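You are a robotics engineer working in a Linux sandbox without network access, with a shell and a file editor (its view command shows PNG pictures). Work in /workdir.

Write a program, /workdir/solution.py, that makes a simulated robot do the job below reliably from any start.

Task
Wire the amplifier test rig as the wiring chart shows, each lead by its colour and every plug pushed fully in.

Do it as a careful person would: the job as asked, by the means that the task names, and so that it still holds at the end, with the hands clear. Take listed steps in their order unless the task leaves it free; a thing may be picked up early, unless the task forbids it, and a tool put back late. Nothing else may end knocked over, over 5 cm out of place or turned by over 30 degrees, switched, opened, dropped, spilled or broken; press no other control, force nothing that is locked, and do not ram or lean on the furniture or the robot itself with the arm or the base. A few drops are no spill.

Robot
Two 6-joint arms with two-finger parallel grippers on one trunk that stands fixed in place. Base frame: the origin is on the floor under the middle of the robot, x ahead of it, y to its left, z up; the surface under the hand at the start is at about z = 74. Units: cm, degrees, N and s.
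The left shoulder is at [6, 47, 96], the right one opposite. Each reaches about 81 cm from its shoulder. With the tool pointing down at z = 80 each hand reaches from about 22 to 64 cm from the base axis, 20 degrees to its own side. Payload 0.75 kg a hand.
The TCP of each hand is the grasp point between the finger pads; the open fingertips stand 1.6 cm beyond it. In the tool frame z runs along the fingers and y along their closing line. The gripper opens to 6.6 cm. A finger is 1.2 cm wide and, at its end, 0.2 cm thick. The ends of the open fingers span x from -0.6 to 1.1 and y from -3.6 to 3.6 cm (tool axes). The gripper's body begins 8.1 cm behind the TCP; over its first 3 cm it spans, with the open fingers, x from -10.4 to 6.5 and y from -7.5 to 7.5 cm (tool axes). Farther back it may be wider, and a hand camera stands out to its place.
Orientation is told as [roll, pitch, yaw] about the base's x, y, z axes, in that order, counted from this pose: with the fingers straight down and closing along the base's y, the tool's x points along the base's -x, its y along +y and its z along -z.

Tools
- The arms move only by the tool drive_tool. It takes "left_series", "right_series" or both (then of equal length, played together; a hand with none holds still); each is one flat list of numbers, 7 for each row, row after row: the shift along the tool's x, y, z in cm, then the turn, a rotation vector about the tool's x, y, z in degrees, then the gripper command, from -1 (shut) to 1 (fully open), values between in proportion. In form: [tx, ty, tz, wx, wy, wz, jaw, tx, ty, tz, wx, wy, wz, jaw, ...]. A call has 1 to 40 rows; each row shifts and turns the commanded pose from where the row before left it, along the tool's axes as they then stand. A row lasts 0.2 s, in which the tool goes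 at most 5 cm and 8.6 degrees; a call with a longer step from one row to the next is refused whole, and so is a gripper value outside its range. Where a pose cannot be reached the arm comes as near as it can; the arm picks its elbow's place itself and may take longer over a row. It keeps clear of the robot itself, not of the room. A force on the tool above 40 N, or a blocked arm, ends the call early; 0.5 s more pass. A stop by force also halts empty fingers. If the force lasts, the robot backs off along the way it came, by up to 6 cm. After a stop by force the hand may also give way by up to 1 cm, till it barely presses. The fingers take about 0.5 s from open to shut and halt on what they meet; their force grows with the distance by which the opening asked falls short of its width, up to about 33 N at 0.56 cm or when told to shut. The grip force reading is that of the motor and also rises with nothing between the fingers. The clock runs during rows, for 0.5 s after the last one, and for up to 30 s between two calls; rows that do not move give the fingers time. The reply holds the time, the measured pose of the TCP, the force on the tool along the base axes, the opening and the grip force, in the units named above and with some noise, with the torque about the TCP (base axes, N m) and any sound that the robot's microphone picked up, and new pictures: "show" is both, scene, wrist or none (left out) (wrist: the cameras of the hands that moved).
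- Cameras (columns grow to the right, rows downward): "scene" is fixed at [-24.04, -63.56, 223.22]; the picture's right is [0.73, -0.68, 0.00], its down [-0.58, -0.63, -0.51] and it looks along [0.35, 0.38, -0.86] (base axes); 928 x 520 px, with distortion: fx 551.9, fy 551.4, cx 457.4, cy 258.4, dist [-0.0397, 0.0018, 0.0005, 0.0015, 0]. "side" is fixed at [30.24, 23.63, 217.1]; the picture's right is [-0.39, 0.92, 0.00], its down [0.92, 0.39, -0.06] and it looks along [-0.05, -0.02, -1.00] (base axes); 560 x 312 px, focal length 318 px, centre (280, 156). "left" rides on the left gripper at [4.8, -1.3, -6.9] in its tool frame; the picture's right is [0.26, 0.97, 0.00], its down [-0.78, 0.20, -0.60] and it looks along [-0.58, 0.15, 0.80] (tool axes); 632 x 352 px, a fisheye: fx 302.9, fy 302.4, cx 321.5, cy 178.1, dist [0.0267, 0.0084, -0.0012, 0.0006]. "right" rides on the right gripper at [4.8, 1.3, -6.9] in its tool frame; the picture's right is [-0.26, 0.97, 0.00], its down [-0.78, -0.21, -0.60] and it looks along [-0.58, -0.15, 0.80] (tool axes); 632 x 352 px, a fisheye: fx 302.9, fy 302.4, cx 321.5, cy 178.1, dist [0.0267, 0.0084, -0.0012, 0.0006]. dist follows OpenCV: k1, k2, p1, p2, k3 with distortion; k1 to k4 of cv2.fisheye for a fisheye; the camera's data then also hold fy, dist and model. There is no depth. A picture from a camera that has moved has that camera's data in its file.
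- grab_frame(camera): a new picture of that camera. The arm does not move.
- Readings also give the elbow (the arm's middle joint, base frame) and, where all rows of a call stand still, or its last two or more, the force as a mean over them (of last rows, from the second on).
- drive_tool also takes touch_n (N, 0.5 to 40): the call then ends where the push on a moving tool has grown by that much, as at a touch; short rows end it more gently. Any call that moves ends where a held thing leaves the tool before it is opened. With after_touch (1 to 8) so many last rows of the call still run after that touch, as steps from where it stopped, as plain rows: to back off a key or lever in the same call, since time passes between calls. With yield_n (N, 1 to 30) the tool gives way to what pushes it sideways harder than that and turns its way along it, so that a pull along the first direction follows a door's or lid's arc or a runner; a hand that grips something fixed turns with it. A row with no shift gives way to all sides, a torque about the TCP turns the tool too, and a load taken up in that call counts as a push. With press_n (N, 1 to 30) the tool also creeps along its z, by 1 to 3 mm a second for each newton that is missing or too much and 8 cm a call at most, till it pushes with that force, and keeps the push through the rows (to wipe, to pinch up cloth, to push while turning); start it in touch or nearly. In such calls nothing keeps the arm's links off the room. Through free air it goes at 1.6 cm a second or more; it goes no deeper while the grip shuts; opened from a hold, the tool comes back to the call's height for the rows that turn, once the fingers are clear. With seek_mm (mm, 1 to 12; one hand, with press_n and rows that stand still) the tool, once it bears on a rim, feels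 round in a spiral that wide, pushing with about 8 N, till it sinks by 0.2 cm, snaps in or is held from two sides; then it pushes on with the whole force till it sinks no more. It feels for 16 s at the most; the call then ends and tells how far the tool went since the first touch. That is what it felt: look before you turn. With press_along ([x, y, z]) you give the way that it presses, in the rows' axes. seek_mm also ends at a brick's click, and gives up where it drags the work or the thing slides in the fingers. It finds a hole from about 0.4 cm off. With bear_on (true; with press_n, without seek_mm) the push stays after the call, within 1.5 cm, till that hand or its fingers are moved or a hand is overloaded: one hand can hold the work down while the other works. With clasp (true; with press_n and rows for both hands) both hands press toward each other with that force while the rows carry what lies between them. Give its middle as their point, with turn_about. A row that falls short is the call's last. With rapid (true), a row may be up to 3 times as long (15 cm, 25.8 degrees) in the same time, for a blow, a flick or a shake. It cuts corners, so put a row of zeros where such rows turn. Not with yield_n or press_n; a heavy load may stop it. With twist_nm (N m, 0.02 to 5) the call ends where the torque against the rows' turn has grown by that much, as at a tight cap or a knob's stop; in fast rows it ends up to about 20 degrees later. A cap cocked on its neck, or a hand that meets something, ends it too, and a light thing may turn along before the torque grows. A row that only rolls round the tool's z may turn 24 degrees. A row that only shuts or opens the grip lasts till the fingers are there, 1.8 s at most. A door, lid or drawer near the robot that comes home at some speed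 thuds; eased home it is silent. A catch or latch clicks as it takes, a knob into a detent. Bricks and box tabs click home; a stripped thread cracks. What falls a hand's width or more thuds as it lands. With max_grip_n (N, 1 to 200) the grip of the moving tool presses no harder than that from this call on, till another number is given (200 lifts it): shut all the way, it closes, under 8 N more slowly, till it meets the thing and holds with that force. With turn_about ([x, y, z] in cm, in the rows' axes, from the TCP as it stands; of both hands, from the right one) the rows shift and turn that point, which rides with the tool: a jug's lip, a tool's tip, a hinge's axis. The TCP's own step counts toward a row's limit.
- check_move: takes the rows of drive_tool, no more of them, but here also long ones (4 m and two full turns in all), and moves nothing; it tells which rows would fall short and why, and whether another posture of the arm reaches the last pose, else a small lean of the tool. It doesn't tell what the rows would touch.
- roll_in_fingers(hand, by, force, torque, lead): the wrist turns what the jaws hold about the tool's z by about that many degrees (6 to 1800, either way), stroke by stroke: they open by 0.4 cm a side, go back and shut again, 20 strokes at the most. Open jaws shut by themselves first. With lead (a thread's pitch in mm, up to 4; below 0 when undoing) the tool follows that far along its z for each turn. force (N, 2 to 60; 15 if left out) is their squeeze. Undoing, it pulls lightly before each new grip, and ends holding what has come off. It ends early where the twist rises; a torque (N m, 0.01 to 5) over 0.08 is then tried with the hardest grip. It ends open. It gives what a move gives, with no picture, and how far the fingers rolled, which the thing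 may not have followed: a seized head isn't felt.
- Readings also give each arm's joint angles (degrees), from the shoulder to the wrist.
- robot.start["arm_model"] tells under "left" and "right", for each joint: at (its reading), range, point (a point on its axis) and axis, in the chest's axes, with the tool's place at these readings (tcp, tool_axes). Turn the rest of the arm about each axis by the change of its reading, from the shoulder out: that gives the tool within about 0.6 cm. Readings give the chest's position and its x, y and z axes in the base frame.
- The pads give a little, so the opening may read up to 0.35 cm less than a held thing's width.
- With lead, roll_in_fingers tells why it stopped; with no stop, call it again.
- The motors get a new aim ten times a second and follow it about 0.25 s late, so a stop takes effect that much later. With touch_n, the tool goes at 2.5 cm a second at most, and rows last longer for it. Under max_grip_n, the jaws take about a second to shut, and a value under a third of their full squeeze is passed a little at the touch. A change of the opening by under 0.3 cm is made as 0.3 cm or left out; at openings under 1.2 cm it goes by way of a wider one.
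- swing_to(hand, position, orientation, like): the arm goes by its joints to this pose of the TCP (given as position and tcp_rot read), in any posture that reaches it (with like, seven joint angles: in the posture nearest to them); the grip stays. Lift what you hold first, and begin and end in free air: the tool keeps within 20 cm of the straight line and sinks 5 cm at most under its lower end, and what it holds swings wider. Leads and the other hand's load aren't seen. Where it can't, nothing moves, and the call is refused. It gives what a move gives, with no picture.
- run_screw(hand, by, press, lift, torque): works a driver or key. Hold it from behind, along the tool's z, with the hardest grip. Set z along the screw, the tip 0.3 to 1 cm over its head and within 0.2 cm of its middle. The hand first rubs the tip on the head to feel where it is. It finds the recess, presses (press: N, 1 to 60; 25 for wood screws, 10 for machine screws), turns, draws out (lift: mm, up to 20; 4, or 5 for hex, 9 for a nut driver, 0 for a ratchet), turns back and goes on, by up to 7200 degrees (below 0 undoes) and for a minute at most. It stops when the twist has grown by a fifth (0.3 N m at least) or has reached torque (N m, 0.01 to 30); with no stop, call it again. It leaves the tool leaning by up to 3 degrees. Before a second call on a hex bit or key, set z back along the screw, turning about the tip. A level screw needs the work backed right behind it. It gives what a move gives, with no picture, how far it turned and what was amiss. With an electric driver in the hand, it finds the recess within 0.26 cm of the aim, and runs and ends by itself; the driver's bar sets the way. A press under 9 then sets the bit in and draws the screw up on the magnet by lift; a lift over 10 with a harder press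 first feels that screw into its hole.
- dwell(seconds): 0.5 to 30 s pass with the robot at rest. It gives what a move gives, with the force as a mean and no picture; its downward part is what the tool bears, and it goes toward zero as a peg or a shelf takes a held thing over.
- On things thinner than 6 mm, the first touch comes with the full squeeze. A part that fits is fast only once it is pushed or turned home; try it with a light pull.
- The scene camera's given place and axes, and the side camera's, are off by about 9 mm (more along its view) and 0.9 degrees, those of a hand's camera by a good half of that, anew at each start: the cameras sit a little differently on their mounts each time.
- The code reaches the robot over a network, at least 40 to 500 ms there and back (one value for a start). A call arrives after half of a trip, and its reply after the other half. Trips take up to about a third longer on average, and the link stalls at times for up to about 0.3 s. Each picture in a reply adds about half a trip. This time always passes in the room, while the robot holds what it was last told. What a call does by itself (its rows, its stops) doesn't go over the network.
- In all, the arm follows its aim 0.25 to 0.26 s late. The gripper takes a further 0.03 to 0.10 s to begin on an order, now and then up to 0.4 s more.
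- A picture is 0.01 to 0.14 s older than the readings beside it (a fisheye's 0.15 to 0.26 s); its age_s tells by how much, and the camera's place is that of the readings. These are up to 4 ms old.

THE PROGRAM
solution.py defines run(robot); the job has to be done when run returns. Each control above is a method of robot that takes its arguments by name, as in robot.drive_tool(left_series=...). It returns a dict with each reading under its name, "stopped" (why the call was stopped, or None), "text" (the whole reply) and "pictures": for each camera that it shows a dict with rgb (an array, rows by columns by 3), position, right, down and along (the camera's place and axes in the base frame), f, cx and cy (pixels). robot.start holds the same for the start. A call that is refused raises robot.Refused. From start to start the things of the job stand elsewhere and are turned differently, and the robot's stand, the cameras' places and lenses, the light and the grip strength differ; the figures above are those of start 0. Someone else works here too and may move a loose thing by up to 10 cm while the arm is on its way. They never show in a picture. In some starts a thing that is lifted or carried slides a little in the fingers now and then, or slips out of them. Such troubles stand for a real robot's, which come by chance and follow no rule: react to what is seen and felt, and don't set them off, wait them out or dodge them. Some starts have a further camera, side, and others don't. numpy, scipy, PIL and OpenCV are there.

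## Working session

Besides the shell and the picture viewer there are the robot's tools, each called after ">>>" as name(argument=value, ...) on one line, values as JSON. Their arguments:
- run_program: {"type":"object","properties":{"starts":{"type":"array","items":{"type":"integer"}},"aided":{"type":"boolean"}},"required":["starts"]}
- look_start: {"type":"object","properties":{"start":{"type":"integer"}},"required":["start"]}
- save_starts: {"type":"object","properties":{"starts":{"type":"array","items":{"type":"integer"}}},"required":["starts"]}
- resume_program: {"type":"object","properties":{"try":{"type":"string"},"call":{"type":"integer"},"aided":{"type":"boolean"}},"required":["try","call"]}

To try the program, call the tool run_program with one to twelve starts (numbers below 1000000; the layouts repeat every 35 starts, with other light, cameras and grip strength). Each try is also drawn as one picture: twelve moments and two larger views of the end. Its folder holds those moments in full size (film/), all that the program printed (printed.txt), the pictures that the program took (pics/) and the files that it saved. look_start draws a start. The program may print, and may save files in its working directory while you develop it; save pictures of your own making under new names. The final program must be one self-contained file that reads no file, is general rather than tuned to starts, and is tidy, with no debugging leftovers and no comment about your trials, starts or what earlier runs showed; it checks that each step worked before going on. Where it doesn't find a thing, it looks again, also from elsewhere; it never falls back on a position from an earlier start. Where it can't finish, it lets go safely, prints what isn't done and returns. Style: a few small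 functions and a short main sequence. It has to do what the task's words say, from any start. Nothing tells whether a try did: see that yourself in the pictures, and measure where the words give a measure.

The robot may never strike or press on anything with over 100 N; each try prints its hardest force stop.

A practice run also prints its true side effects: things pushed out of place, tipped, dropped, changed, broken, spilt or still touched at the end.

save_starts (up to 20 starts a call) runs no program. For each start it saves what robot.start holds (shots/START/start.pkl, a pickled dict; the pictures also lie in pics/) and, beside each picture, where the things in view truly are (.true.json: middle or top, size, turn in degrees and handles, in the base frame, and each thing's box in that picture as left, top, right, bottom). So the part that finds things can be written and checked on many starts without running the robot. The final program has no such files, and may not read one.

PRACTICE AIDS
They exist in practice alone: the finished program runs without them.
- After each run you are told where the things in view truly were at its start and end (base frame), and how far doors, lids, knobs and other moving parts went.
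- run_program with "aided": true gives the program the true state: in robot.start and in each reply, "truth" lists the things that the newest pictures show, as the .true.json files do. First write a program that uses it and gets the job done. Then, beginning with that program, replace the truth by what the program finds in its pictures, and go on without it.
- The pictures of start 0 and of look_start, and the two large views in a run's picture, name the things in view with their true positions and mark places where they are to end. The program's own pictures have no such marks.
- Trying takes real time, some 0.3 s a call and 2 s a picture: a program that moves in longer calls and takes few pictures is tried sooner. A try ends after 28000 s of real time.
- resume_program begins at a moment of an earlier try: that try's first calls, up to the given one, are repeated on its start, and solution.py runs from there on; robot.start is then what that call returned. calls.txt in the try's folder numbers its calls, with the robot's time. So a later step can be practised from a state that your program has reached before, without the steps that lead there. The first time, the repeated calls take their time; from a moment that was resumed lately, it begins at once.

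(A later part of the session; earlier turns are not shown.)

>>> run_program(starts=[1,7,14,19,33,34,23,10], aided=true)

```text
start 1: the program ran to its end; ended at 28 s after 13 calls; force stops 0; side effects: none; picture: runs/019_start1/film.png
truly, at the start (base frame, cm): patch lead middle [28.2, 63.6, 74.2]; banana plug middle [29.1, 52.3, 74.6], turned -166.0 degrees; banana plug middle [32.8, 53.2, 74.6], turned -166.0 degrees; patch lead middle [36.9, 74.8, 74.2]; banana plug middle [35.1, 63.5, 74.6], turned -179.0 degrees; banana plug middle [38.9, 63.6, 74.6], turned -179.0 degrees; patch lead middle [53.5, 73.4, 74.2]; banana plug middle [46.2, 64.7, 74.6], turned 150.0 degrees; banana plug middle [49.5, 62.8, 74.6], turned 150.0 degrees; patch lead middle [28.0, -74.5, 74.2]; jack plug middle [26.0, -63.4, 74.6], turned 0.0 degrees; jack plug middle [29.8, -63.4, 74.6], turned 0.0 degrees; patch lead middle [38.6, -74.9, 74.2]; banana plug middle [33.4, -64.4, 74.6], turned 20.0 degrees; banana plug middle [36.7, -64.2, 74.6], turned 18.0 degrees; patch lead middle [43.5, -76.4, 74.4]
truly, at the end (base frame, cm): patch lead middle [28.2, 63.6, 74.2]; banana plug middle [29.1, 52.3, 74.6], turned -166.0 degrees; banana plug middle [32.8, 53.2, 74.6], turned -166.0 degrees; patch lead middle [36.9, 74.8, 74.2]; banana plug middle [35.1, 63.5, 74.6], turned -179.0 degrees; banana plug middle [38.9, 63.6, 74.6], turned -179.0 degrees; patch lead middle [53.5, 73.4, 74.2]; banana plug middle [46.2, 64.7, 74.6], turned 150.0 degrees; banana plug middle [49.5, 62.8, 74.6], turned 150.0 degrees; patch lead middle [28.0, -74.5, 74.2]; jack plug middle [29.8, -63.4, 74.6], turned 0.0 degrees; patch lead middle [38.6, -74.9, 74.2]; banana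 plug middle [33.4, -64.4, 74.6], turned 20.0 degrees; banana plug middle [36.7, -64.2, 74.6], turned 18.0 degrees; patch lead middle [43.5, -76.4, 74.4]; banana plug middle [41.6, -65.2, 74.6], turned 2.0 degrees
l 2.4 cmd [35. 32. 99.] err [ 0.09 -0.21 -0.15] rerr [-0.2  0.6  0.1] F [8.64, -5.44, 4.27] w 6.61 
r 2.4 cmd [ 35. -32.  99.] err [ 0.14  0.16 -0.1 ] rerr [0.2 0.8 0. ] F [10.66, 6.47, 3.35] w 6.61 
l 4.3 cmd [42. 22. 93.] err [-0.42  0.22  0.28] rerr [0.1 0.7 0.1] F [-9.9, 8.31, -1.19] w 6.61 
r 4.3 cmd [ 42. -22.  93.] err [-0.18 -0.03  0.44] rerr [ 0.6  0.2 -0.3] F [-8.97, -7.37, -0.78] w 6.61 
l 6.8 cmd [40. 26. 93.] err [-0.25 -0.06  0.15] rerr [-0.1 -0.3 -0.4] F [-11.09, 7.64, -3.17] w 3.31 
r 6.8 cmd [ 40. -26.  93.] err [-0.23  0.07  0.06] rerr [ 0.7 -0.1  0.3] F [-6.63, -4.66, -2.81] w 3.31 
l 10.4 cmd [40. 20. 92.] err [-0.17  0.08  0.18] rerr [-0.1 -0.  -0. ] F [-11.15, 8.29, -1.72] w 0.0 
r 10.4 cmd [ 40. -20.  92.] err [-0.21  0.06  0.34] rerr [ 0.4 -0.1 -0.1] F [-10.58, -8.49, -2.05] w 0.0 
l 12.7 cmd [35. 16. 85.] err [0.29 0.07 0.26] rerr [ 0.3  0.1 -0.2] F [5.44, -5.45, 1.72] w 3.31 
r 12.7 cmd [ 35. -16.  85.] err [ 0.26 -0.02  0.65] rerr [ 0.5 -0.3 -0.2] F [3.14, 4.39, 2.59] w 3.31 
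l 14.6 cmd [38. 30. 82.] err [ 0.17 -0.33 -0.41] rerr [ 0.   0.2 -0.1] F [7.77, -5.97, -3.51] w 1.1 
r 14.6 cmd [ 38. -30.  82.] err [-0.13  0.37 -0.39] rerr [0.5 0.6 0.3] F [9.06, 6.69, -6.74] w 1.1 
l 16.3 cmd [36. 36. 88.] err [-0.44  0.06 -0.81] rerr [ 0.6  1.3 -0.2] F [-1.68, 0.51, -8.79] w 6.61 
r 16.3 cmd [ 36. -36.  88.] err [-0.64 -0.1  -0.77] rerr [-0.   1.   0.2] F [-1.32, 0.05, -8.31] w 6.61 
l 18.4 cmd [26. 50. 96.] err [ 0.15  0.06 -0.53] rerr [-0.9  1.1 -0.1] F [0.25, -0.3, -8.91] w 6.61 
r 18.4 cmd [ 26. -50.  96.] err [-0.5   0.11 -0.39] rerr [1.2 0.8 0.3] F [0.26, 0.81, -8.68] w 6.61 
l 20.4 cmd [26. 62. 92.] err [-0.22 -0.18 -0.31] rerr [-1.4  0.   0.2] F [-9.2, -5.89, -0.6] w 6.61 
r 20.4 cmd [ 26. -62.  92.] err [-0.37  0.53 -0.17] rerr [ 1.7 -0.1  0.1] F [-8.25, 5.58, -0.61] w 6.61 
l 23.9 cmd [33. 62. 92.] err [-0.14 -0.19 -0.52] rerr [-1.1  0.7  0.1] F [-1.22, -0.61, -1.61] w 6.61 
r 23.9 cmd [ 33. -62.  92.] err [-0.24  0.23 -0.59] rerr [ 1.5  0.2 -0. ] F [-6.46, 3.3, -0.58] w 6.61 
l 25.8 cmd [33. 62. 84.] err [-0.07 -0.47 -0.28] rerr [-0.9 -0.2 -0.1] F [-8.91, -7.54, 0.21] w 3.31 
r 25.8 cmd [ 33. -62.  84.] err [-0.06  0.58 -0.2 ] rerr [ 1.3 -0.5  0.2] F [-8.48, 7.21, 0.13] w 3.31 
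l 27.9 cmd [36. 45. 90.] err [ 0.23 -0.21 -0.24] rerr [-0.9  1.1 -0.1] F [12.6, 2.18, -1.05] w 3.31 
r 27.9 cmd [ 36. -45.  90.] err [-0.01 -0.08 -0.52] rerr [1.6 1.  0.1] F [11.49, -2.17, -1.19] w 3.31

start 7: the program ran to its end; ended at 28 s after 13 calls; force stops 0; side effects: none; picture: runs/019_start7/film.png
truly, at the start (base frame, cm): patch lead middle [27.5, 55.3, 74.2]; banana plug middle [24.8, 44.2, 74.6], turned 180.0 degrees; banana plug middle [28.6, 44.2, 74.6], turned 180.0 degrees; patch lead middle [17.3, 69.9, 74.1]; banana plug middle [20.4, 59.0, 74.6], turned -154.0 degrees; banana plug middle [23.9, 60.6, 74.6], turned -154.0 degrees; patch lead middle [46.0, 62.7, 74.2]; banana plug middle [38.1, 54.5, 74.6], turned 145.0 degrees; banana plug middle [41.2, 52.3, 74.6], turned 145.0 degrees; patch lead middle [22.6, -79.5, 74.2]; jack plug middle [21.4, -68.3, 74.6], turned -4.0 degrees; jack plug middle [25.2, -68.5, 74.6], turned -4.0 degrees; patch lead middle [30.8, -78.3, 74.2]; banana plug middle [29.4, -67.0, 74.6], turned -3.0 degrees; banana plug middle [33.2, -67.1, 74.6], turned -3.0 degrees; patch lead middle [38.5, -81.3, 74.2]
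truly, at the end (base frame, cm): patch lead middle [27.5, 55.3, 74.2]; banana plug middle [24.8, 44.2, 74.6], turned 180.0 degrees; banana plug middle [28.6, 44.2, 74.6], turned 180.0 degrees; patch lead middle [17.3, 69.9, 74.1]; banana plug middle [20.4, 59.0, 74.6], turned -154.0 degrees; banana plug middle [23.9, 60.6, 74.6], turned -154.0 degrees; patch lead middle [46.0, 62.7, 74.2]; banana plug middle [38.1, 54.5, 74.6], turned 145.0 degrees; banana plug middle [41.2, 52.3, 74.6], turned 145.0 degrees; patch lead middle [22.6, -79.5, 74.2]; jack plug middle [21.4, -68.3, 74.6], turned -4.0 degrees; jack plug middle [25.2, -68.5, 74.6], turned -4.0 degrees; patch lead middle [30.8, -78.3, 74.2]; banana plug middle [29.4, -67.0, 74.6], turned -3.0 degrees; banana plug middle [33.2, -67.1, 74.6], turned -3.0 degrees; patch lead middle [38.5, -81.3, 74.2]
l 3.0 cmd [35. 32. 99.] err [-0.03 -0.26 -0.36] rerr [-0.1  0.7 -0.1] F [11.32, -7.02, 3.07] w 6.6 
r 3.0 cmd [ 35. -32.  99.] err [-0.22 -0.26 -0.08] rerr [-0.7  0.  -0.2] F [-7.9, -5.1, -3.8] w 6.6 
l 4.8 cmd [42. 22. 93.] err [-0.22  0.11 -0.02] rerr [-0.1  0.1  0.2] F [-10.0, 8.17, -1.57] w 6.6 
r 4.8 cmd [ 42. -22.  93.] err [-0.36 -0.27 -0.34] rerr [-1.3  0.3 -0.2] F [-7.78, -6.85, -0.31] w 6.6 
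l 7.3 cmd [40. 26. 93.] err [-0.24  0.03 -0.13] rerr [ 0.1  0.1 -0.4] F [-7.38, 5.77, -4.28] w 3.29 
r 7.3 cmd [ 40. -26.  93.] err [-0.3  -0.24 -0.4 ] rerr [-1.5  0.   0.7] F [-7.14, -4.66, -2.31] w 3.29 
l 10.7 cmd [40. 20. 92.] err [-0.2   0.11  0.28] rerr [-0.  -0.3  0. ] F [-11.17, 8.51, -1.82] w 0.0 
r 10.7 cmd [ 40. -20.  92.] err [-0.39 -0.28 -0.41] rerr [-1.2  0.2  0.2] F [-9.74, -6.31, -0.38] w 0.0 
l 13.0 cmd [35. 16. 85.] err [ 0.29 -0.11  0.55] rerr [-0.3 -0.5 -0. ] F [4.01, -4.76, 2.63] w 3.29 
r 13.0 cmd [ 35. -16.  85.] err [ 0.25 -0.45 -0.14] rerr [-1.2 -0.5  0.1] F [2.16, 2.12, 3.81] w 3.29 
l 14.9 cmd [38. 30. 82.] err [ 0.17 -0.3  -0.14] rerr [-0.4  0.1 -0.2] F [7.75, -5.86, -3.26] w 1.08 
r 14.9 cmd [ 38. -30.  82.] err [-0.13 -0.45 -0.69] rerr [-1.5  0.6  0.4] F [6.9, 5.36, -6.62] w 1.08 
l 16.5 cmd [36. 36. 88.] err [-0.38  0.   -0.64] rerr [ 0.1  1.1 -0.2] F [-1.9, 0.52, -8.35] w 6.6 
r 16.5 cmd [ 36. -36.  88.] err [-0.4  -0.38 -0.75] rerr [-1.7  1.   0.3] F [-0.08, 0.25, -7.65] w 6.6 
l 18.6 cmd [26. 50. 96.] err [-0.12 -0.16 -0.51] rerr [-0.8  0.7 -0.1] F [-0.53, -0.55, -8.42] w 6.6 
r 18.6 cmd [ 26. -50.  96.] err [-0.23  0.04 -0.42] rerr [-0.4  1.   0. ] F [1.07, 0.4, -6.92] w 6.6 
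l 20.4 cmd [26. 62. 92.] err [-0.14 -0.39 -0.36] rerr [-1.4 -0.2  0.1] F [-9.26, -5.72, -1.19] w 6.6 
r 20.4 cmd [ 26. -62.  92.] err [-0.18  0.12  0.21] rerr [-0.  -0.  -0.1] F [-7.18, 5.17, -0.27] w 6.6 
l 23.9 cmd [33. 62. 92.] err [-0.19 -0.32 -0.51] rerr [-1.4  0.3  0.3] F [-0.88, -0.87, -0.83] w 6.6 
r 23.9 cmd [ 33. -62.  92.] err [-0.23 -0.12  0.02] rerr [-0.4  0.3 -0.4] F [-1.69, -0.04, -0.79] w 6.6 
l 25.7 cmd [33. 62. 84.] err [ 0.02 -0.61 -0.26] rerr [-1.  -0.6  0.2] F [-9.09, -7.37, 0.55] w 3.29 
r 25.7 cmd [ 33. -62.  84.] err [0.11 0.11 0.18] rerr [-0.5 -0.4 -0.1] F [-7.31, 6.23, 0.32] w 3.29 
l 27.8 cmd [36. 45. 90.] err [ 0.19 -0.02 -0.26] rerr [-1.   0.5 -0.1] F [11.05, 1.97, -1.9] w 3.29 
r 27.8 cmd [ 36. -45.  90.] err [-0.06 -0.28 -0.42] rerr [-0.3  0.9  0.1] F [10.39, -1.59, -1.56] w 3.29

start 14: the program ran to its end; ended at 29 s after 13 calls; force stops 0; side effects: none; picture: runs/019_start14/film.png
truly, at the start (base frame, cm): patch lead middle [34.5, 77.1, 74.4]; banana plug middle [37.9, 66.2, 74.6], turned -151.0 degrees; banana plug middle [41.2, 68.1, 74.6], turned -159.0 degrees; patch lead middle [31.0, 84.0, 74.3]; banana plug middle [31.2, 72.6, 74.6], turned -174.0 degrees; banana plug middle [35.4, 73.6, 74.6], turned -163.0 degrees; patch lead middle [46.7, 88.6, 74.2]; banana plug middle [40.2, 79.3, 74.6], turned 154.0 degrees; banana plug middle [43.6, 77.7, 74.6], turned 154.0 degrees; patch lead middle [34.6, -55.8, 74.2]; jack plug middle [34.3, -46.5, 74.6], turned 21.0 degrees; jack plug middle [37.9, -45.1, 74.6], turned 21.0 degrees; patch lead middle [22.3, -52.3, 74.2]; banana plug middle [25.1, -41.2, 74.6], turned -24.0 degrees; banana plug middle [28.6, -42.8, 74.6], turned -24.0 degrees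; patch lead middle [35.4, -63.9, 74.2]
truly, at the end (base frame, cm): patch lead middle [34.5, 77.1, 74.4]; banana plug middle [37.9, 66.2, 74.6], turned -151.0 degrees; banana plug middle [41.2, 68.1, 74.6], turned -159.0 degrees; patch lead middle [31.0, 84.0, 74.3]; banana plug middle [31.2, 72.6, 74.6], turned -174.0 degrees; banana plug middle [35.4, 73.6, 74.6], turned -163.0 degrees; patch lead middle [46.7, 88.6, 74.2]; banana plug middle [40.2, 79.3, 74.6], turned 154.0 degrees; banana plug middle [43.6, 77.7, 74.6], turned 154.0 degrees; patch lead middle [34.6, -55.8, 74.2]; jack plug middle [34.3, -46.5, 74.6], turned 21.0 degrees; jack plug middle [37.9, -45.1, 74.6], turned 21.0 degrees; patch lead middle [22.3, -52.3, 74.2]; banana plug middle [25.1, -41.2, 74.6], turned -24.0 degrees; banana plug middle [28.6, -42.8, 74.6], turned -24.0 degrees; patch lead middle [35.4, -63.9, 74.2]
l 2.4 cmd [35. 32. 99.] err [ 0.01  0.09 -0.15] rerr [0.3 0.6 0.1] F [9.22, -4.31, 3.35] w 6.59 
r 2.4 cmd [ 35. -32.  99.] err [-0.04 -0.09 -0.5 ] rerr [-0.7  0.5  0. ] F [-4.68, -3.29, -4.25] w 6.59 
l 4.4 cmd [42. 22. 93.] err [-0.18  0.38 -0.14] rerr [ 0.6 -0.1 -0. ] F [-8.12, 6.99, 0.06] w 6.59 
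r 4.4 cmd [ 42. -22.  93.] err [-0.12 -0.41  0.31] rerr [-1.   0.1 -0.2] F [-9.5, -7.86, -0.63] w 6.59 
l 7.0 cmd [40. 26. 93.] err [-0.16  0.14 -0.14] rerr [ 0.4 -0.1 -0.5] F [-7.74, 5.14, -2.3] w 3.29 
r 7.0 cmd [ 40. -26.  93.] err [-0.08 -0.25  0.04] rerr [-0.7 -0.3  0.3] F [-8.19, -5.92, -2.89] w 3.29 
l 10.6 cmd [40. 20. 92.] err [-0.19  0.22  0.08] rerr [ 0.5 -0.2 -0. ] F [-10.34, 7.25, -1.04] w 0.0 
r 10.6 cmd [ 40. -20.  92.] err [-0.21 -0.27 -0.14] rerr [-0.7 -0.3  0.3] F [-10.56, -7.62, -1.21] w 0.0 
l 13.0 cmd [35. 16. 85.] err [0.6  0.22 0.28] rerr [ 0.3 -1.   0.1] F [1.92, -2.41, 4.19] w 3.29 
r 13.0 cmd [ 35. -16.  85.] err [ 0.53 -0.18  0.26] rerr [-0.5 -0.8 -0.4] F [1.59, 1.9, 4.55] w 3.29 
l 15.0 cmd [38. 30. 82.] err [ 0.05  0.17 -0.31] rerr [ 0.7  0.5 -0.3] F [8.66, -6.45, -7.44] w 1.11 
r 15.0 cmd [ 38. -30.  82.] err [-0.17 -0.19 -0.52] rerr [-1.1  0.6  0.3] F [9.15, 6.64, -6.91] w 1.11 
l 16.8 cmd [36. 36. 88.] err [-0.56  0.23 -0.63] rerr [ 1.   0.9 -0.2] F [-0.7, -0.24, -8.39] w 6.59 
r 16.8 cmd [ 36. -36.  88.] err [-0.3  -0.35 -0.7 ] rerr [-1.4  0.9  0.4] F [-0.83, 0.37, -8.23] w 6.59 
l 19.0 cmd [26. 50. 96.] err [ 0.1   0.12 -0.58] rerr [-0.2  0.8 -0.1] F [1.5, 0.02, -8.24] w 6.59 
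r 19.0 cmd [ 26. -50.  96.] err [ 0.    0.31 -0.73] rerr [-0.2  0.9 -0. ] F [0.35, 0.3, -7.68] w 6.59 
l 21.0 cmd [26. 62. 92.] err [-0.04 -0.15 -0.01] rerr [-0.6 -0.4  0.1] F [-8.12, -5.77, 0.08] w 6.59 
r 21.0 cmd [ 26. -62.  92.] err [-0.02  0.75 -0.12] rerr [ 0.3 -0.3 -0.2] F [-8.53, 5.22, -0.57] w 6.59 
l 24.6 cmd [33. 62. 92.] err [-0.09 -0.17 -0.22] rerr [-0.6  0.3  0.4] F [-3.52, -1.2, -0.9] w 6.59 
r 24.6 cmd [ 33. -62.  92.] err [-0.15  0.15  0.02] rerr [ 0.3  0.2 -0.1] F [-7.08, 3.7, -1.45] w 6.59 
l 26.6 cmd [33. 62. 84.] err [ 0.16 -0.33  0.13] rerr [-0.2 -0.7  0.1] F [-8.27, -6.76, 0.44] w 3.29 
r 26.6 cmd [ 33. -62.  84.] err [0.14 0.51 0.12] rerr [-0.  -0.6 -0.2] F [-8.56, 8.57, 1.57] w 3.29 
l 28.8 cmd [36. 45. 90.] err [-0.16 -0.21 -0.64] rerr [-0.3  1.4 -0.1] F [5.81, 1.37, -4.66] w 3.29 
r 28.8 cmd [ 36. -45.  90.] err [-0.05 -0.01 -0.4 ] rerr [0.  0.9 0.3] F [8.42, -1.51, -3.14] w 3.29

start 19: the program ran to its end; ended at 27 s after 13 calls; force stops 0; side effects: none; picture: runs/019_start19/film.png
truly, at the start (base frame, cm): patch lead middle [35.1, 56.2, 74.2]; banana plug middle [36.9, 44.9, 74.6], turned -161.0 degrees; banana plug middle [40.5, 46.1, 74.6], turned -161.0 degrees; patch lead middle [27.0, 59.5, 74.2]; banana plug middle [28.5, 48.3, 74.6], turned -163.0 degrees; banana plug middle [32.1, 49.4, 74.6], turned -163.0 degrees; patch lead middle [41.0, 67.1, 74.2]; banana plug middle [40.3, 55.7, 74.6], turned -174.0 degrees; banana plug middle [44.1, 56.1, 74.6], turned -174.0 degrees; patch lead middle [32.4, -73.5, 74.2]; jack plug middle [35.3, -66.0, 74.6], turned 13.0 degrees; jack plug middle [39.0, -65.2, 74.6], turned 13.0 degrees; patch lead middle [35.9, -84.5, 74.3]; banana plug middle [34.0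, -74.1, 74.6], turned 6.0 degrees; banana plug middle [37.8, -73.7, 74.6], turned 6.0 degrees; patch lead middle [42.8, -83.2, 74.2]
truly, at the end (base frame, cm): patch lead middle [35.1, 56.2, 74.2]; banana plug middle [36.9, 44.9, 74.6], turned -161.0 degrees; banana plug middle [40.5, 46.1, 74.6], turned -161.0 degrees; patch lead middle [27.0, 59.5, 74.2]; banana plug middle [28.5, 48.3, 74.6], turned -163.0 degrees; banana plug middle [32.1, 49.4, 74.6], turned -163.0 degrees; patch lead middle [41.0, 67.1, 74.2]; banana plug middle [40.3, 55.7, 74.6], turned -174.0 degrees; banana plug middle [44.1, 56.1, 74.6], turned -174.0 degrees; patch lead middle [32.4, -73.5, 74.2]; jack plug middle [35.3, -66.0, 74.6], turned 13.0 degrees; jack plug middle [39.0, -65.2, 74.6], turned 13.0 degrees; patch lead middle [35.9, -84.5, 74.3]; banana plug middle [34.0, -74.1, 74.6], turned 6.0 degrees; patch lead middle [42.8, -83.2, 74.2]; teal t-shirt middle [59.4, 43.7, 77.6], its own corners (two of the hem, then the upper outer ends) [[53.9, 39.2, 74.1], [57.6, 50.8, 74.1], [51.7, 43.7, 74.4], [61.8, 35.7, 74.1]], the middle of its top edge [55.3, 35.7, 76.2], 14% lying open
l 2.2 cmd [35. 32. 99.] err [ 0.23 -0.07 -0.55] rerr [-0.1  1.1 -0.1] F [10.12, -6.09, 1.87] w 6.6 
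r 2.2 cmd [ 35. -32.  99.] err [-0.06  0.38 -0.35] rerr [0.1 1.2 0. ] F [11.19, 6.94, 2.62] w 6.6 
l 4.0 cmd [42. 22. 93.] err [-0.08  0.24  0.3 ] rerr [-0.5  0.5  0.3] F [-7.87, 6.87, -0.36] w 6.6 
r 4.0 cmd [ 42. -22.  93.] err [-0.4  -0.29  0.32] rerr [ 0.3  0.5 -0.1] F [-9.37, -7.89, -0.49] w 6.6 
l 6.5 cmd [40. 26. 93.] err [-0.28 -0.05  0.09] rerr [-0.2  0.2 -0.6] F [-8.42, 5.76, -2.7] w 3.3 
r 6.5 cmd [ 40. -26.  93.] err [-0.1   0.11  0.36] rerr [ 0.6 -0.5  0.3] F [-10.2, -6.9, -1.79] w 3.3 
l 9.9 cmd [40. 20. 92.] err [-0.3   0.07  0.2 ] rerr [-0.2  0.1  0.2] F [-9.48, 6.63, -0.97] w 0.0 
r 9.9 cmd [ 40. -20.  92.] err [-0.19  0.05  0.32] rerr [ 0.4 -0.1 -0.2] F [-10.91, -8.07, -1.94] w 0.0 
l 12.2 cmd [35. 16. 85.] err [ 0.26 -0.06  0.41] rerr [-0.5 -0.3  0.2] F [2.39, -3.06, 3.34] w 3.3 
r 12.2 cmd [ 35. -16.  85.] err [0.41 0.05 0.45] rerr [ 0.4 -0.5  0.2] F [2.85, 3.24, 3.6] w 3.3 
l 14.0 cmd [38. 30. 82.] err [-0.19 -0.23 -0.52] rerr [-0.3  0.7 -0.3] F [7.26, -5.51, -5.46] w 1.11 
r 14.0 cmd [ 38. -30.  82.] err [ 0.01  0.19 -0.42] rerr [0.3 0.6 0.1] F [8.53, 6.06, -7.12] w 1.11 
l 15.6 cmd [36. 36. 88.] err [-0.51 -0.19 -0.77] rerr [ 0.2  1.3 -0.4] F [0.27, -0.47, -7.61] w 6.6 
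r 15.6 cmd [ 36. -36.  88.] err [-0.37 -0.01 -0.65] rerr [-0.1  1.3  0.4] F [-0.36, 0.22, -8.96] w 6.6 
l 17.7 cmd [26. 50. 96.] err [-0.18  0.01 -0.71] rerr [-0.9  1.3 -0.3] F [0.92, 0.09, -7.56] w 6.6 
r 17.7 cmd [ 26. -50.  96.] err [-0.14  0.29 -0.8 ] rerr [1.  1.1 0.2] F [1.43, -0.19, -8.25] w 6.6 
l 19.5 cmd [26. 62. 92.] err [-0.1  -0.34 -0.46] rerr [-1.4  0.1 -0.1] F [-7.32, -4.95, -0.03] w 6.6 
r 19.5 cmd [ 26. -62.  92.] err [-0.03  0.63 -0.24] rerr [ 1.4 -0.2  0. ] F [-8.77, 5.37, -0.19] w 6.6 
l 22.9 cmd [33. 62. 92.] err [-0.22 -0.37 -0.71] rerr [-1.6  1.  -0.2] F [-3.58, -2.47, -1.68] w 6.6 
r 22.9 cmd [ 33. -62.  92.] err [-0.34  0.36 -0.56] rerr [ 1.4  0.9 -0.4] F [-6.44, 2.33, -2.14] w 6.6 
l 24.9 cmd [33. 62. 84.] err [ 0.06 -0.36 -0.4 ] rerr [-1.  -0.1 -0.1] F [-7.44, -6.51, 0.41] w 3.3 
r 24.9 cmd [ 33. -62.  84.] err [ 0.13  0.5  -0.17] rerr [ 1.  -0.5  0.1] F [-7.84, 6.84, 1.29] w 3.3 
l 26.9 cmd [36. 45. 90.] err [-0.03 -0.11 -0.61] rerr [-1.1  1.1 -0.2] F [9.69, 1.56, -2.62] w 3.3 
r 26.9 cmd [ 36. -45.  90.] err [-0.09  0.18 -0.66] rerr [1.4 1.6 0.2] F [6.64, -1.68, -4.03] w 3.3

start 33: the program ran to its end; ended at 31 s after 13 calls; force stops 0; side effects: none; picture: runs/019_start33/film.png
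truly, at the start (base frame, cm): patch lead middle [34.2, 90.7, 74.2]; banana plug middle [32.7, 79.4, 74.6], turned -178.0 degrees; banana plug middle [36.5, 79.5, 74.6], turned -178.0 degrees; patch lead middle [40.3, 76.8, 74.2]; banana plug middle [34.2, 67.2, 74.6], turned 157.0 degrees; banana plug middle [37.7, 65.7, 74.6], turned 157.0 degrees; patch lead middle [51.5, 87.6, 74.2]; banana plug middle [46.1, 77.5, 74.6], turned 161.0 degrees; banana plug middle [49.7, 76.3, 74.6], turned 161.0 degrees; patch lead middle [30.2, -57.1, 74.2]; jack plug middle [28.4, -46.0, 74.6], turned 0.0 degrees; jack plug middle [32.2, -46.0, 74.6], turned 0.0 degrees; patch lead middle [40.9, -61.7, 74.4]; banana plug middle [34.1, -52.8, 74.6], turned 24.0 degrees; banana plug middle [37.4, -50.8, 74.6], turned 22.0 degrees; patch lead middle [43.3, -61.5, 74.4]
truly, at the end (base frame, cm): patch lead middle [34.2, 90.7, 74.2]; banana plug middle [32.7, 79.4, 74.6], turned -178.0 degrees; banana plug middle [36.5, 79.5, 74.6], turned -178.0 degrees; patch lead middle [40.3, 76.8, 74.2]; banana plug middle [34.2, 67.2, 74.6], turned 157.0 degrees; banana plug middle [37.7, 65.7, 74.6], turned 157.0 degrees; patch lead middle [51.5, 87.6, 74.2]; banana plug middle [46.1, 77.5, 74.6], turned 161.0 degrees; banana plug middle [49.7, 76.3, 74.6], turned 161.0 degrees; patch lead middle [30.2, -57.1, 74.2]; jack plug middle [28.4, -46.0, 74.6], turned 0.0 degrees; jack plug middle [32.2, -46.0, 74.6], turned 0.0 degrees; patch lead middle [40.9, -61.7, 74.4]; banana plug middle [34.1, -52.8, 74.6], turned 24.0 degrees; banana plug middle [37.4, -50.8, 74.6], turned 22.0 degrees; patch lead middle [43.3, -61.5, 74.4]
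l 2.5 cmd [35. 32. 99.] err [-0.28  0.36  0.06] rerr [ 0.3  0.3 -0.1] F [-8.79, 5.62, -2.72] w 6.59 
r 2.5 cmd [ 35. -32.  99.] err [-0.13 -0.15 -0.61] rerr [-1.   0.4 -0.3] F [-1.05, -0.7, -1.72] w 6.59 
l 4.6 cmd [42. 22. 93.] err [-0.09  0.34  0.08] rerr [0.5 0.2 0.2] F [-8.83, 6.95, -0.65] w 6.59 
r 4.6 cmd [ 42. -22.  93.] err [-0.23 -0.47 -0.38] rerr [-1.1  0.  -0.3] F [-9.67, -8.65, -0.92] w 6.59 
l 7.3 cmd [40. 26. 93.] err [-0.12  0.11  0.04] rerr [ 0.6 -0.  -0.4] F [-9.31, 6.36, -2.91] w 3.29 
r 7.3 cmd [ 40. -26.  93.] err [-0.14 -0.12 -0.3 ] rerr [-0.9 -0.2  0.4] F [-7.92, -5.5, -3.14] w 3.29 
l 11.0 cmd [40. 20. 92.] err [-0.19  0.21  0.  ] rerr [ 0.6  0.  -0.1] F [-10.84, 7.35, -0.87] w 0.0 
r 11.0 cmd [ 40. -20.  92.] err [-0.23 -0.19 -0.16] rerr [-0.9 -0.2  0.2] F [-11.16, -8.06, -1.88] w 0.0 
l 13.5 cmd [35. 16. 85.] err [0.34 0.1  0.3 ] rerr [ 0.2 -0.7  0.2] F [2.6, -2.44, 4.02] w 3.29 
r 13.5 cmd [ 35. -16.  85.] err [ 0.42 -0.07  0.29] rerr [-0.4 -0.9 -0.1] F [2.34, 2.95, 4.33] w 3.29 
l 15.6 cmd [38. 30. 82.] err [-0.07 -0.1  -0.61] rerr [ 0.6  0.5 -0.4] F [9.04, -6.63, -7.31] w 1.11 
r 15.6 cmd [ 38. -30.  82.] err [-0.03 -0.32 -0.63] rerr [-1.1  0.4  0.2] F [9.55, 7.02, -6.42] w 1.11 
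l 17.5 cmd [36. 36. 88.] err [-0.43  0.14 -0.9 ] rerr [ 0.9  1.  -0.1] F [-0.83, -0.04, -8.25] w 6.59 
r 17.5 cmd [ 36. -36.  88.] err [-0.41 -0.38 -0.69] rerr [-1.4  0.8  0.4] F [-1.45, -0.44, -8.79] w 6.59 
l 19.9 cmd [26. 50. 96.] err [-0.06 -0.1  -0.6 ] rerr [-0.1  0.8 -0.1] F [1.1, -0.16, -8.18] w 6.59 
r 19.9 cmd [ 26. -50.  96.] err [-0.11  0.32 -0.47] rerr [-0.1  0.5  0. ] F [-0.68, 0.06, -8.15] w 6.59 
l 22.0 cmd [26. 62. 92.] err [ 0.08 -0.36  0.05] rerr [-0.5 -0.4  0. ] F [-8.01, -5.5, -0.12] w 6.59 
r 22.0 cmd [ 26. -62.  92.] err [-0.08  0.35  0.02] rerr [ 0.5 -0.3 -0.1] F [-9.13, 6.07, -0.93] w 6.59 
l 25.7 cmd [33. 62. 92.] err [-0.2  -0.11 -0.26] rerr [-0.7  0.7  0.2] F [-3.68, -1.24, -1.95] w 6.59 
r 25.7 cmd [ 33. -62.  92.] err [-0.06  0.11 -0.12] rerr [ 0.   0.2 -0.2] F [-2.57, 1.18, -1.5] w 6.59 
l 27.8 cmd [33. 62. 84.] err [ 0.12 -0.32  0.16] rerr [-0.2 -0.5  0. ] F [-8.33, -6.84, 0.96] w 3.29 
r 27.8 cmd [ 33. -62.  84.] err [0.17 0.26 0.19] rerr [-0.2 -0.7 -0.1] F [-9.22, 7.83, -0.13] w 3.29 
l 30.1 cmd [36. 45. 90.] err [ 0.02  0.   -0.42] rerr [-0.3  0.9 -0.1] F [11.73, 2.11, -1.98] w 3.29 
r 30.1 cmd [ 36. -45.  90.] err [ 0.22  0.03 -0.33] rerr [0.2 0.6 0.1] F [12.32, -2.0, -1.38] w 3.29

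start 34: the program ran to its end; ended at 30 s after 13 calls; force stops 0; side effects: none; picture: runs/019_start34/film.png
truly, at the start (base frame, cm): patch lead middle [37.9, 65.3, 74.4]; banana plug middle [32.3, 55.6, 74.6], turned 158.0 degrees; banana plug middle [35.8, 54.2, 74.6], turned 158.0 degrees; patch lead middle [24.0, 82.4, 74.2]; banana plug middle [21.8, 71.2, 74.6], turned 179.0 degrees; banana plug middle [25.6, 71.2, 74.6], turned 179.0 degrees; patch lead middle [32.4, 78.4, 74.2]; banana plug middle [33.5, 67.1, 74.6], turned -165.0 degrees; banana plug middle [37.2, 68.1, 74.6], turned -165.0 degrees; patch lead middle [16.8, -73.7, 74.2]; jack plug middle [15.1, -62.5, 74.6], turned -10.0 degrees; jack plug middle [18.8, -63.1, 74.6], turned -10.0 degrees; patch lead middle [26.9, -66.8, 74.2]; banana plug middle [22.8, -56.1, 74.6], turned 11.0 degrees; banana plug middle [26.6, -55.4, 74.6], turned 11.0 degrees; patch lead middle [37.2, -70.5, 74.2]
truly, at the end (base frame, cm): patch lead middle [37.9, 65.3, 74.4]; banana plug middle [32.3, 55.6, 74.6], turned 158.0 degrees; banana plug middle [35.8, 54.2, 74.6], turned 158.0 degrees; patch lead middle [24.0, 82.4, 74.2]; banana plug middle [21.8, 71.2, 74.6], turned 179.0 degrees; banana plug middle [25.6, 71.2, 74.6], turned 179.0 degrees; patch lead middle [32.4, 78.4, 74.2]; banana plug middle [33.5, 67.1, 74.6], turned -165.0 degrees; banana plug middle [37.2, 68.1, 74.6], turned -165.0 degrees; patch lead middle [16.8, -73.7, 74.2]; patch lead middle [26.9, -66.8, 74.2]; banana plug middle [26.6, -55.4, 74.6], turned 11.0 degrees; patch lead middle [37.2, -70.5, 74.2]; banana plug middle [34.2, -59.6, 74.6], turned 25.0 degrees; teal t-shirt middle [49.4, 53.7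, 77.6], its own corners (two of the hem, then the upper outer ends) [[43.9, 49.2, 74.1], [47.6, 60.8, 74.1], [41.7, 53.7, 74.4], [51.8, 45.7, 74.1]], the middle of its top edge [45.3, 45.7, 76.2], 14% lying open; folded grey t-shirt middle [56.4, -54.1, 76.9], turned -89.0 degrees
l 2.5 cmd [35. 32. 99.] err [ 0.21 -0.16 -0.12] rerr [0.4 0.9 0. ] F [10.57, -5.2, 3.59] w 6.59 
r 2.5 cmd [ 35. -32.  99.] err [-0.28 -0.41 -0.31] rerr [-1.1  0.3 -0.2] F [-3.54, -2.24, -2.74] w 6.59 
l 4.5 cmd [42. 22. 93.] err [0.07 0.17 0.06] rerr [ 0.6  0.1 -0. ] F [-9.07, 7.7, -0.98] w 6.59 
r 4.5 cmd [ 42. -22.  93.] err [-0.11 -0.53 -0.31] rerr [-1.1 -0.1  0. ] F [-9.77, -8.44, -1.18] w 6.59 
l 7.1 cmd [40. 26. 93.] err [-0.13  0.03 -0.26] rerr [ 0.8  0.1 -0.5] F [-6.01, 4.12, -3.75] w 3.3 
r 7.1 cmd [ 40. -26.  93.] err [-0.06 -0.16 -0.17] rerr [-0.8 -0.4  0.5] F [-7.44, -4.86, -2.02] w 3.3 
l 10.7 cmd [40. 20. 92.] err [-0.17  0.11  0.01] rerr [ 0.6 -0.3 -0.2] F [-10.92, 7.65, -1.59] w 0.0 
r 10.7 cmd [ 40. -20.  92.] err [-0.21 -0.25 -0.13] rerr [-0.9 -0.2 -0. ] F [-11.69, -7.86, -1.71] w 0.0 
l 13.3 cmd [35. 16. 85.] err [0.33 0.15 0.29] rerr [ 0.2 -0.6  0.2] F [2.61, -3.72, 3.95] w 3.3 
r 13.3 cmd [ 35. -16.  85.] err [ 0.57 -0.15  0.27] rerr [-0.5 -1.  -0.3] F [2.66, 2.45, 5.0] w 3.3 
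l 15.3 cmd [38. 30. 82.] err [ 0.04  0.11 -0.32] rerr [ 0.5  0.5 -0.1] F [8.61, -6.56, -6.82] w 1.1 
r 15.3 cmd [ 38. -30.  82.] err [ 0.19 -0.33 -0.62] rerr [-0.9  0.1  0.1] F [8.14, 6.87, -3.97] w 1.1 
l 17.1 cmd [36. 36. 88.] err [-0.37  0.13 -0.58] rerr [ 0.9  1.  -0.4] F [-1.26, 0.41, -7.91] w 6.59 
r 17.1 cmd [ 36. -36.  88.] err [-0.41 -0.33 -0.99] rerr [-1.5  1.2  0.3] F [-1.93, -0.66, -8.3] w 6.59 
l 19.4 cmd [26. 50. 96.] err [-0.18  0.23 -0.45] rerr [-0.2  0.9 -0.3] F [-0.24, -0.19, -8.26] w 6.59 
r 19.4 cmd [ 26. -50.  96.] err [ 0.07 -0.15 -0.38] rerr [-0.1  0.8  0. ] F [-0.32, 0.02, -8.53] w 6.59 
l 21.4 cmd [26. 62. 92.] err [-0.09 -0.18 -0.1 ] rerr [-0.7 -0.2 -0.1] F [-8.7, -5.66, -0.71] w 6.59 
r 21.4 cmd [ 26. -62.  92.] err [0.15 0.28 0.25] rerr [ 0.2 -0.3  0. ] F [-8.99, 6.16, -1.26] w 6.59 
l 24.9 cmd [33. 62. 92.] err [-0.2  -0.26 -0.23] rerr [-0.8  0.6  0. ] F [-1.16, -0.46, -1.95] w 6.59 
r 24.9 cmd [ 33. -62.  92.] err [-0.14  0.02 -0.09] rerr [ 0.2  0.3 -0.2] F [-2.83, 1.0, -2.84] w 6.59 
l 26.9 cmd [33. 62. 84.] err [ 0.03 -0.39  0.22] rerr [-0.4 -0.6 -0.2] F [-8.13, -6.66, 0.57] w 3.3 
r 26.9 cmd [ 33. -62.  84.] err [-0.02  0.26  0.18] rerr [-0.2 -0.3  0. ] F [-9.08, 7.47, 0.04] w 3.3 
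l 29.2 cmd [36. 45. 90.] err [-0.12  0.03 -0.24] rerr [-0.3  0.5 -0.2] F [11.34, 2.1, -0.7] w 3.3 
r 29.2 cmd [ 36. -45.  90.] err [ 0.11 -0.11 -0.34] rerr [-0.3  0.5  0.2] F [10.67, -1.82, -1.75] w 3.3

start 23: the program ran to its end; ended at 33 s after 13 calls; force stops 0; side effects: none; picture: runs/019_start23/film.png
truly, at the start (base frame, cm): patch lead middle [46.7, 67.8, 74.2]; banana plug middle [43.1, 57.0, 74.6], turned 172.0 degrees; banana plug middle [46.9, 56.5, 74.6], turned 172.0 degrees; patch lead middle [32.3, 74.7, 74.2]; banana plug middle [33.6, 63.4, 74.6], turned -164.0 degrees; banana plug middle [37.2, 64.5, 74.6], turned -164.0 degrees; patch lead middle [45.2, 75.6, 74.3]; banana plug middle [42.0, 64.1, 74.6], turned 177.0 degrees; banana plug middle [47.0, 64.8, 74.6], turned 172.0 degrees; patch lead middle [25.2, -69.9, 74.2]; jack plug middle [26.5, -59.8, 74.6], turned -28.0 degrees; jack plug middle [29.8, -61.6, 74.6], turned -28.0 degrees; patch lead middle [33.9, -67.1, 74.2]; banana plug middle [34.4, -55.7, 74.6], turned -12.0 degrees; banana plug middle [38.1, -56.5, 74.6], turned -12.0 degrees; patch lead middle [43.5, -66.3, 74.2]
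truly, at the end (base frame, cm): patch lead middle [46.7, 67.8, 74.2]; banana plug middle [43.1, 57.0, 74.6], turned 172.0 degrees; banana plug middle [46.9, 56.5, 74.6], turned 172.0 degrees; patch lead middle [32.3, 74.7, 74.2]; banana plug middle [33.6, 63.4, 74.6], turned -164.0 degrees; banana plug middle [37.2, 64.5, 74.6], turned -164.0 degrees; patch lead middle [45.2, 75.6, 74.3]; banana plug middle [42.0, 64.1, 74.6], turned 177.0 degrees; banana plug middle [47.0, 64.8, 74.6], turned 172.0 degrees; patch lead middle [25.2, -69.9, 74.2]; jack plug middle [26.5, -59.8, 74.6], turned -28.0 degrees; jack plug middle [29.8, -61.6, 74.6], turned -28.0 degrees; patch lead middle [33.9, -67.1, 74.2]; banana plug middle [34.4, -55.7, 74.6], turned -12.0 degrees; banana plug middle [38.1, -56.5, 74.6], turned -12.0 degrees; patch lead middle [43.5, -66.3, 74.2]
l 2.7 cmd [35. 32. 99.] err [ 0.1 -0.2 -0.5] rerr [ 0.2  0.7 -0.1] F [11.88, -7.16, 2.15] w 6.59 
r 2.7 cmd [ 35. -32.  99.] err [-0.3  -0.25  0.01] rerr [-0.7 -0.3 -0.3] F [-8.18, -4.44, -2.05] w 6.59 
l 5.0 cmd [42. 22. 93.] err [-0.29  0.22  0.24] rerr [0.2 0.2 0.2] F [-10.2, 8.48, -0.84] w 6.59 
r 5.0 cmd [ 42. -22.  93.] err [-0.19 -0.46 -0.12] rerr [-1.  -0.1 -0.2] F [-8.52, -7.02, 0.13] w 6.59 
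l 7.9 cmd [40. 26. 93.] err [-0.21 -0.07  0.06] rerr [ 0.  -0.4 -0.6] F [-9.85, 6.96, -2.54] w 3.3 
r 7.9 cmd [ 40. -26.  93.] err [-0.19 -0.18 -0.16] rerr [-0.8 -0.4  0.4] F [-7.72, -5.33, -1.73] w 3.3 
l 11.9 cmd [40. 20. 92.] err [-0.23  0.08  0.15] rerr [ 0.2 -0.1  0. ] F [-11.52, 8.43, -2.14] w 0.0 
r 11.9 cmd [ 40. -20.  92.] err [-0.21 -0.35 -0.08] rerr [-1.1 -0.4 -0.1] F [-8.96, -6.98, 0.28] w 0.0 
l 14.5 cmd [35. 16. 85.] err [ 0.41 -0.07  0.45] rerr [-0.3 -0.5  0.4] F [3.5, -3.7, 3.58] w 3.3 
r 14.5 cmd [ 35. -16.  85.] err [ 0.29 -0.4  -0.19] rerr [-1.1 -0.6 -0.2] F [2.5, 3.42, 2.2] w 3.3 
l 16.8 cmd [38. 30. 82.] err [ 0.08 -0.29 -0.62] rerr [-0.1  0.7 -0.1] F [9.07, -7.06, -7.46] w 1.09 
r 16.8 cmd [ 38. -30.  82.] err [-0.03 -0.4  -0.65] rerr [-1.5  0.3  0.3] F [8.32, 6.41, -7.78] w 1.09 
l 18.9 cmd [36. 36. 88.] err [-0.32  0.03 -0.87] rerr [ 0.7  1.3 -0.1] F [-1.11, 0.18, -9.37] w 6.57 
r 18.9 cmd [ 36. -36.  88.] err [-0.33 -0.24 -0.77] rerr [-1.5  1.1  0.5] F [0.69, 1.2, -8.78] w 6.59 
l 21.4 cmd [26. 50. 96.] err [-0.17 -0.19 -0.67] rerr [-0.6  0.9 -0. ] F [1.16, 0.1, -8.2] w 6.57 
r 21.4 cmd [ 26. -50.  96.] err [-0.02 -0.07 -0.35] rerr [-0.2  0.8  0.2] F [2.37, -0.23, -7.53] w 6.59 
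l 23.6 cmd [26. 62. 92.] err [-0.31 -0.55 -0.19] rerr [-1.1 -0.3  0.2] F [-9.29, -5.95, -0.42] w 6.57 
r 23.6 cmd [ 26. -62.  92.] err [-0.08  0.23  0.29] rerr [ 0.2 -0.4  0. ] F [-7.44, 5.19, 0.46] w 6.59 
l 27.5 cmd [33. 62. 92.] err [-0.33 -0.34 -0.42] rerr [-1.   0.6  0.4] F [-7.15, -2.64, -2.04] w 6.57 
r 27.5 cmd [ 33. -62.  92.] err [-0.07  0.07  0.06] rerr [-0.1 -0.1 -0.4] F [-3.52, 1.49, -0.41] w 6.59 
l 29.8 cmd [33. 62. 84.] err [-0.01 -0.52 -0.11] rerr [-0.6 -0.6  0.2] F [-9.28, -7.51, 0.19] w 3.28 
r 29.8 cmd [ 33. -62.  84.] err [0.12 0.04 0.39] rerr [-0.3 -0.6  0.1] F [-7.3, 6.02, 0.93] w 3.3 
l 32.3 cmd [36. 45. 90.] err [-0.04 -0.14 -0.46] rerr [-0.9  1.2 -0. ] F [11.36, 1.56, -2.9] w 3.28 
r 32.3 cmd [ 36. -45.  90.] err [-0.07 -0.19 -0.53] rerr [-0.1  1.3  0.4] F [7.74, -1.34, -4.41] w 3.3

start 10: the program ran to its end; ended at 33 s after 13 calls; force stops 0; side effects: none; picture: runs/019_start10/film.png
truly, at the start (base frame, cm): patch lead middle [49.3, 62.9, 74.4]; banana plug middle [41.4, 54.8, 74.6], turned 145.0 degrees; banana plug middle [44.5, 52.6, 74.6], turned 145.0 degrees; patch lead middle [25.1, 63.3, 74.2]; banana plug middle [27.4, 52.2, 74.6], turned -159.0 degrees; banana plug middle [30.9, 53.6, 74.6], turned -159.0 degrees; patch lead middle [39.8, 79.9, 74.2]; banana plug middle [39.6, 68.5, 74.6], turned -172.0 degrees; banana plug middle [43.4, 69.1, 74.6], turned -172.0 degrees; patch lead middle [26.1, -71.0, 74.2]; jack plug middle [26.1, -59.7, 74.6], turned -10.0 degrees; jack plug middle [29.9, -60.4, 74.6], turned -10.0 degrees; patch lead middle [36.8, -71.7, 74.2]; banana plug middle [34.3, -60.6, 74.6], turned 3.0 degrees; banana plug middle [38.1, -60.4, 74.6], turned 3.0 degrees; patch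 lead middle [43.5, -71.3, 74.2]
truly, at the end (base frame, cm): patch lead middle [49.3, 62.9, 74.4]; banana plug middle [41.4, 54.8, 74.6], turned 145.0 degrees; banana plug middle [44.5, 52.6, 74.6], turned 145.0 degrees; patch lead middle [25.1, 63.3, 74.2]; banana plug middle [27.4, 52.2, 74.6], turned -159.0 degrees; banana plug middle [30.9, 53.6, 74.6], turned -159.0 degrees; patch lead middle [39.8, 79.9, 74.2]; banana plug middle [39.6, 68.5, 74.6], turned -172.0 degrees; banana plug middle [43.4, 69.1, 74.6], turned -172.0 degrees; patch lead middle [26.1, -71.0, 74.2]; jack plug middle [26.1, -59.7, 74.6], turned -10.0 degrees; jack plug middle [29.9, -60.4, 74.6], turned -10.0 degrees; patch lead middle [36.8, -71.7, 74.2]; banana plug middle [34.3, -60.6, 74.6], turned 3.0 degrees; banana plug middle [38.1, -60.4, 74.6], turned 3.0 degrees; patch lead middle [43.5, -71.3, 74.2]
l 2.6 cmd [35. 32. 99.] err [ 0.14  0.06 -0.33] rerr [ 0.2  0.8 -0.2] F [11.06, -4.63, 2.5] w 6.6 
r 2.6 cmd [ 35. -32.  99.] err [ 0.01  0.14 -0.36] rerr [ 0.3  0.9 -0.1] F [11.17, 6.86, 3.14] w 6.6 
l 4.8 cmd [42. 22. 93.] err [-0.11  0.36  0.2 ] rerr [0.4 0.2 0. ] F [-8.38, 7.3, -0.51] w 6.6 
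r 4.8 cmd [ 42. -22.  93.] err [-0.33 -0.28  0.25] rerr [ 0.5  0.3 -0.2] F [-9.83, -8.05, -1.32] w 6.6 
l 7.7 cmd [40. 26. 93.] err [-0.19  0.07  0.  ] rerr [ 0.6 -0.3 -0.7] F [-8.26, 5.22, -3.31] w 3.3 
r 7.7 cmd [ 40. -26.  93.] err [-0.31  0.02  0.18] rerr [ 0.4 -0.1  0.5] F [-10.23, -6.85, -3.48] w 3.3 
l 11.5 cmd [40. 20. 92.] err [-0.23  0.22  0.14] rerr [ 0.5 -0.3  0.1] F [-9.58, 6.76, -0.28] w 0.0 
r 11.5 cmd [ 40. -20.  92.] err [-0.26 -0.12  0.34] rerr [ 0.4 -0.2 -0.2] F [-11.2, -8.28, -1.95] w 0.0 
l 14.2 cmd [35. 16. 85.] err [0.33 0.1  0.53] rerr [-0.2 -0.8 -0.1] F [1.77, -1.83, 4.45] w 3.3 
r 14.2 cmd [ 35. -16.  85.] err [0.29 0.16 0.78] rerr [ 0.8 -0.6 -0.2] F [2.76, 2.92, 4.51] w 3.3 
l 16.5 cmd [38. 30. 82.] err [ 0.04  0.16 -0.38] rerr [ 0.5  0.5 -0.5] F [8.35, -5.87, -6.35] w 1.1 
r 16.5 cmd [ 38. -30.  82.] err [-0.1   0.23 -0.35] rerr [0.3 0.6 0. ] F [8.46, 6.22, -7.05] w 1.1 
l 18.5 cmd [36. 36. 88.] err [-0.35  0.22 -0.63] rerr [ 0.7  0.9 -0.2] F [-0.74, -0.23, -7.47] w 6.6 
r 18.5 cmd [ 36. -36.  88.] err [-0.47 -0.03 -0.73] rerr [-0.2  1.2  0.3] F [-1.77, -0.17, -8.74] w 6.6 
l 21.0 cmd [26. 50. 96.] err [-0.05 -0.13 -0.34] rerr [-0.3  0.6 -0. ] F [0.33, -0.14, -7.66] w 6.6 
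r 21.0 cmd [ 26. -50.  96.] err [-0.26  0.1  -0.68] rerr [ 1.2  1.2 -0. ] F [-0.01, -0.12, -8.13] w 6.6 
l 23.2 cmd [26. 62. 92.] err [-0.08 -0.32  0.02] rerr [-0.8 -0.5  0.2] F [-7.78, -5.33, -0.82] w 6.6 
r 23.2 cmd [ 26. -62.  92.] err [-0.3   0.54 -0.47] rerr [ 1.5 -0.1 -0. ] F [-8.65, 5.84, -0.99] w 6.6 
l 27.1 cmd [33. 62. 92.] err [-0.14 -0.09 -0.11] rerr [-0.7  0.1  0.1] F [-5.96, -1.58, -1.9] w 6.6 
r 27.1 cmd [ 33. -62.  92.] err [-0.28  0.3  -0.67] rerr [ 1.6  0.2 -0. ] F [-5.04, 2.09, -1.7] w 6.6 
l 29.4 cmd [33. 62. 84.] err [ 0.16 -0.36  0.21] rerr [-0.4 -0.6  0.1] F [-7.5, -6.86, 0.44] w 3.3 
r 29.4 cmd [ 33. -62.  84.] err [-0.05  0.58 -0.31] rerr [ 1.3 -0.5  0.1] F [-9.21, 7.69, 0.63] w 3.3 
l 31.9 cmd [36. 45. 90.] err [ 0.14  0.   -0.23] rerr [-0.5  0.4 -0.4] F [10.68, 2.01, -1.53] w 3.3 
r 31.9 cmd [ 36. -45.  90.] err [-0.04  0.12 -0.43] rerr [1.4 0.5 0.1] F [11.59, -2.33, -1.5] w 3.3
```

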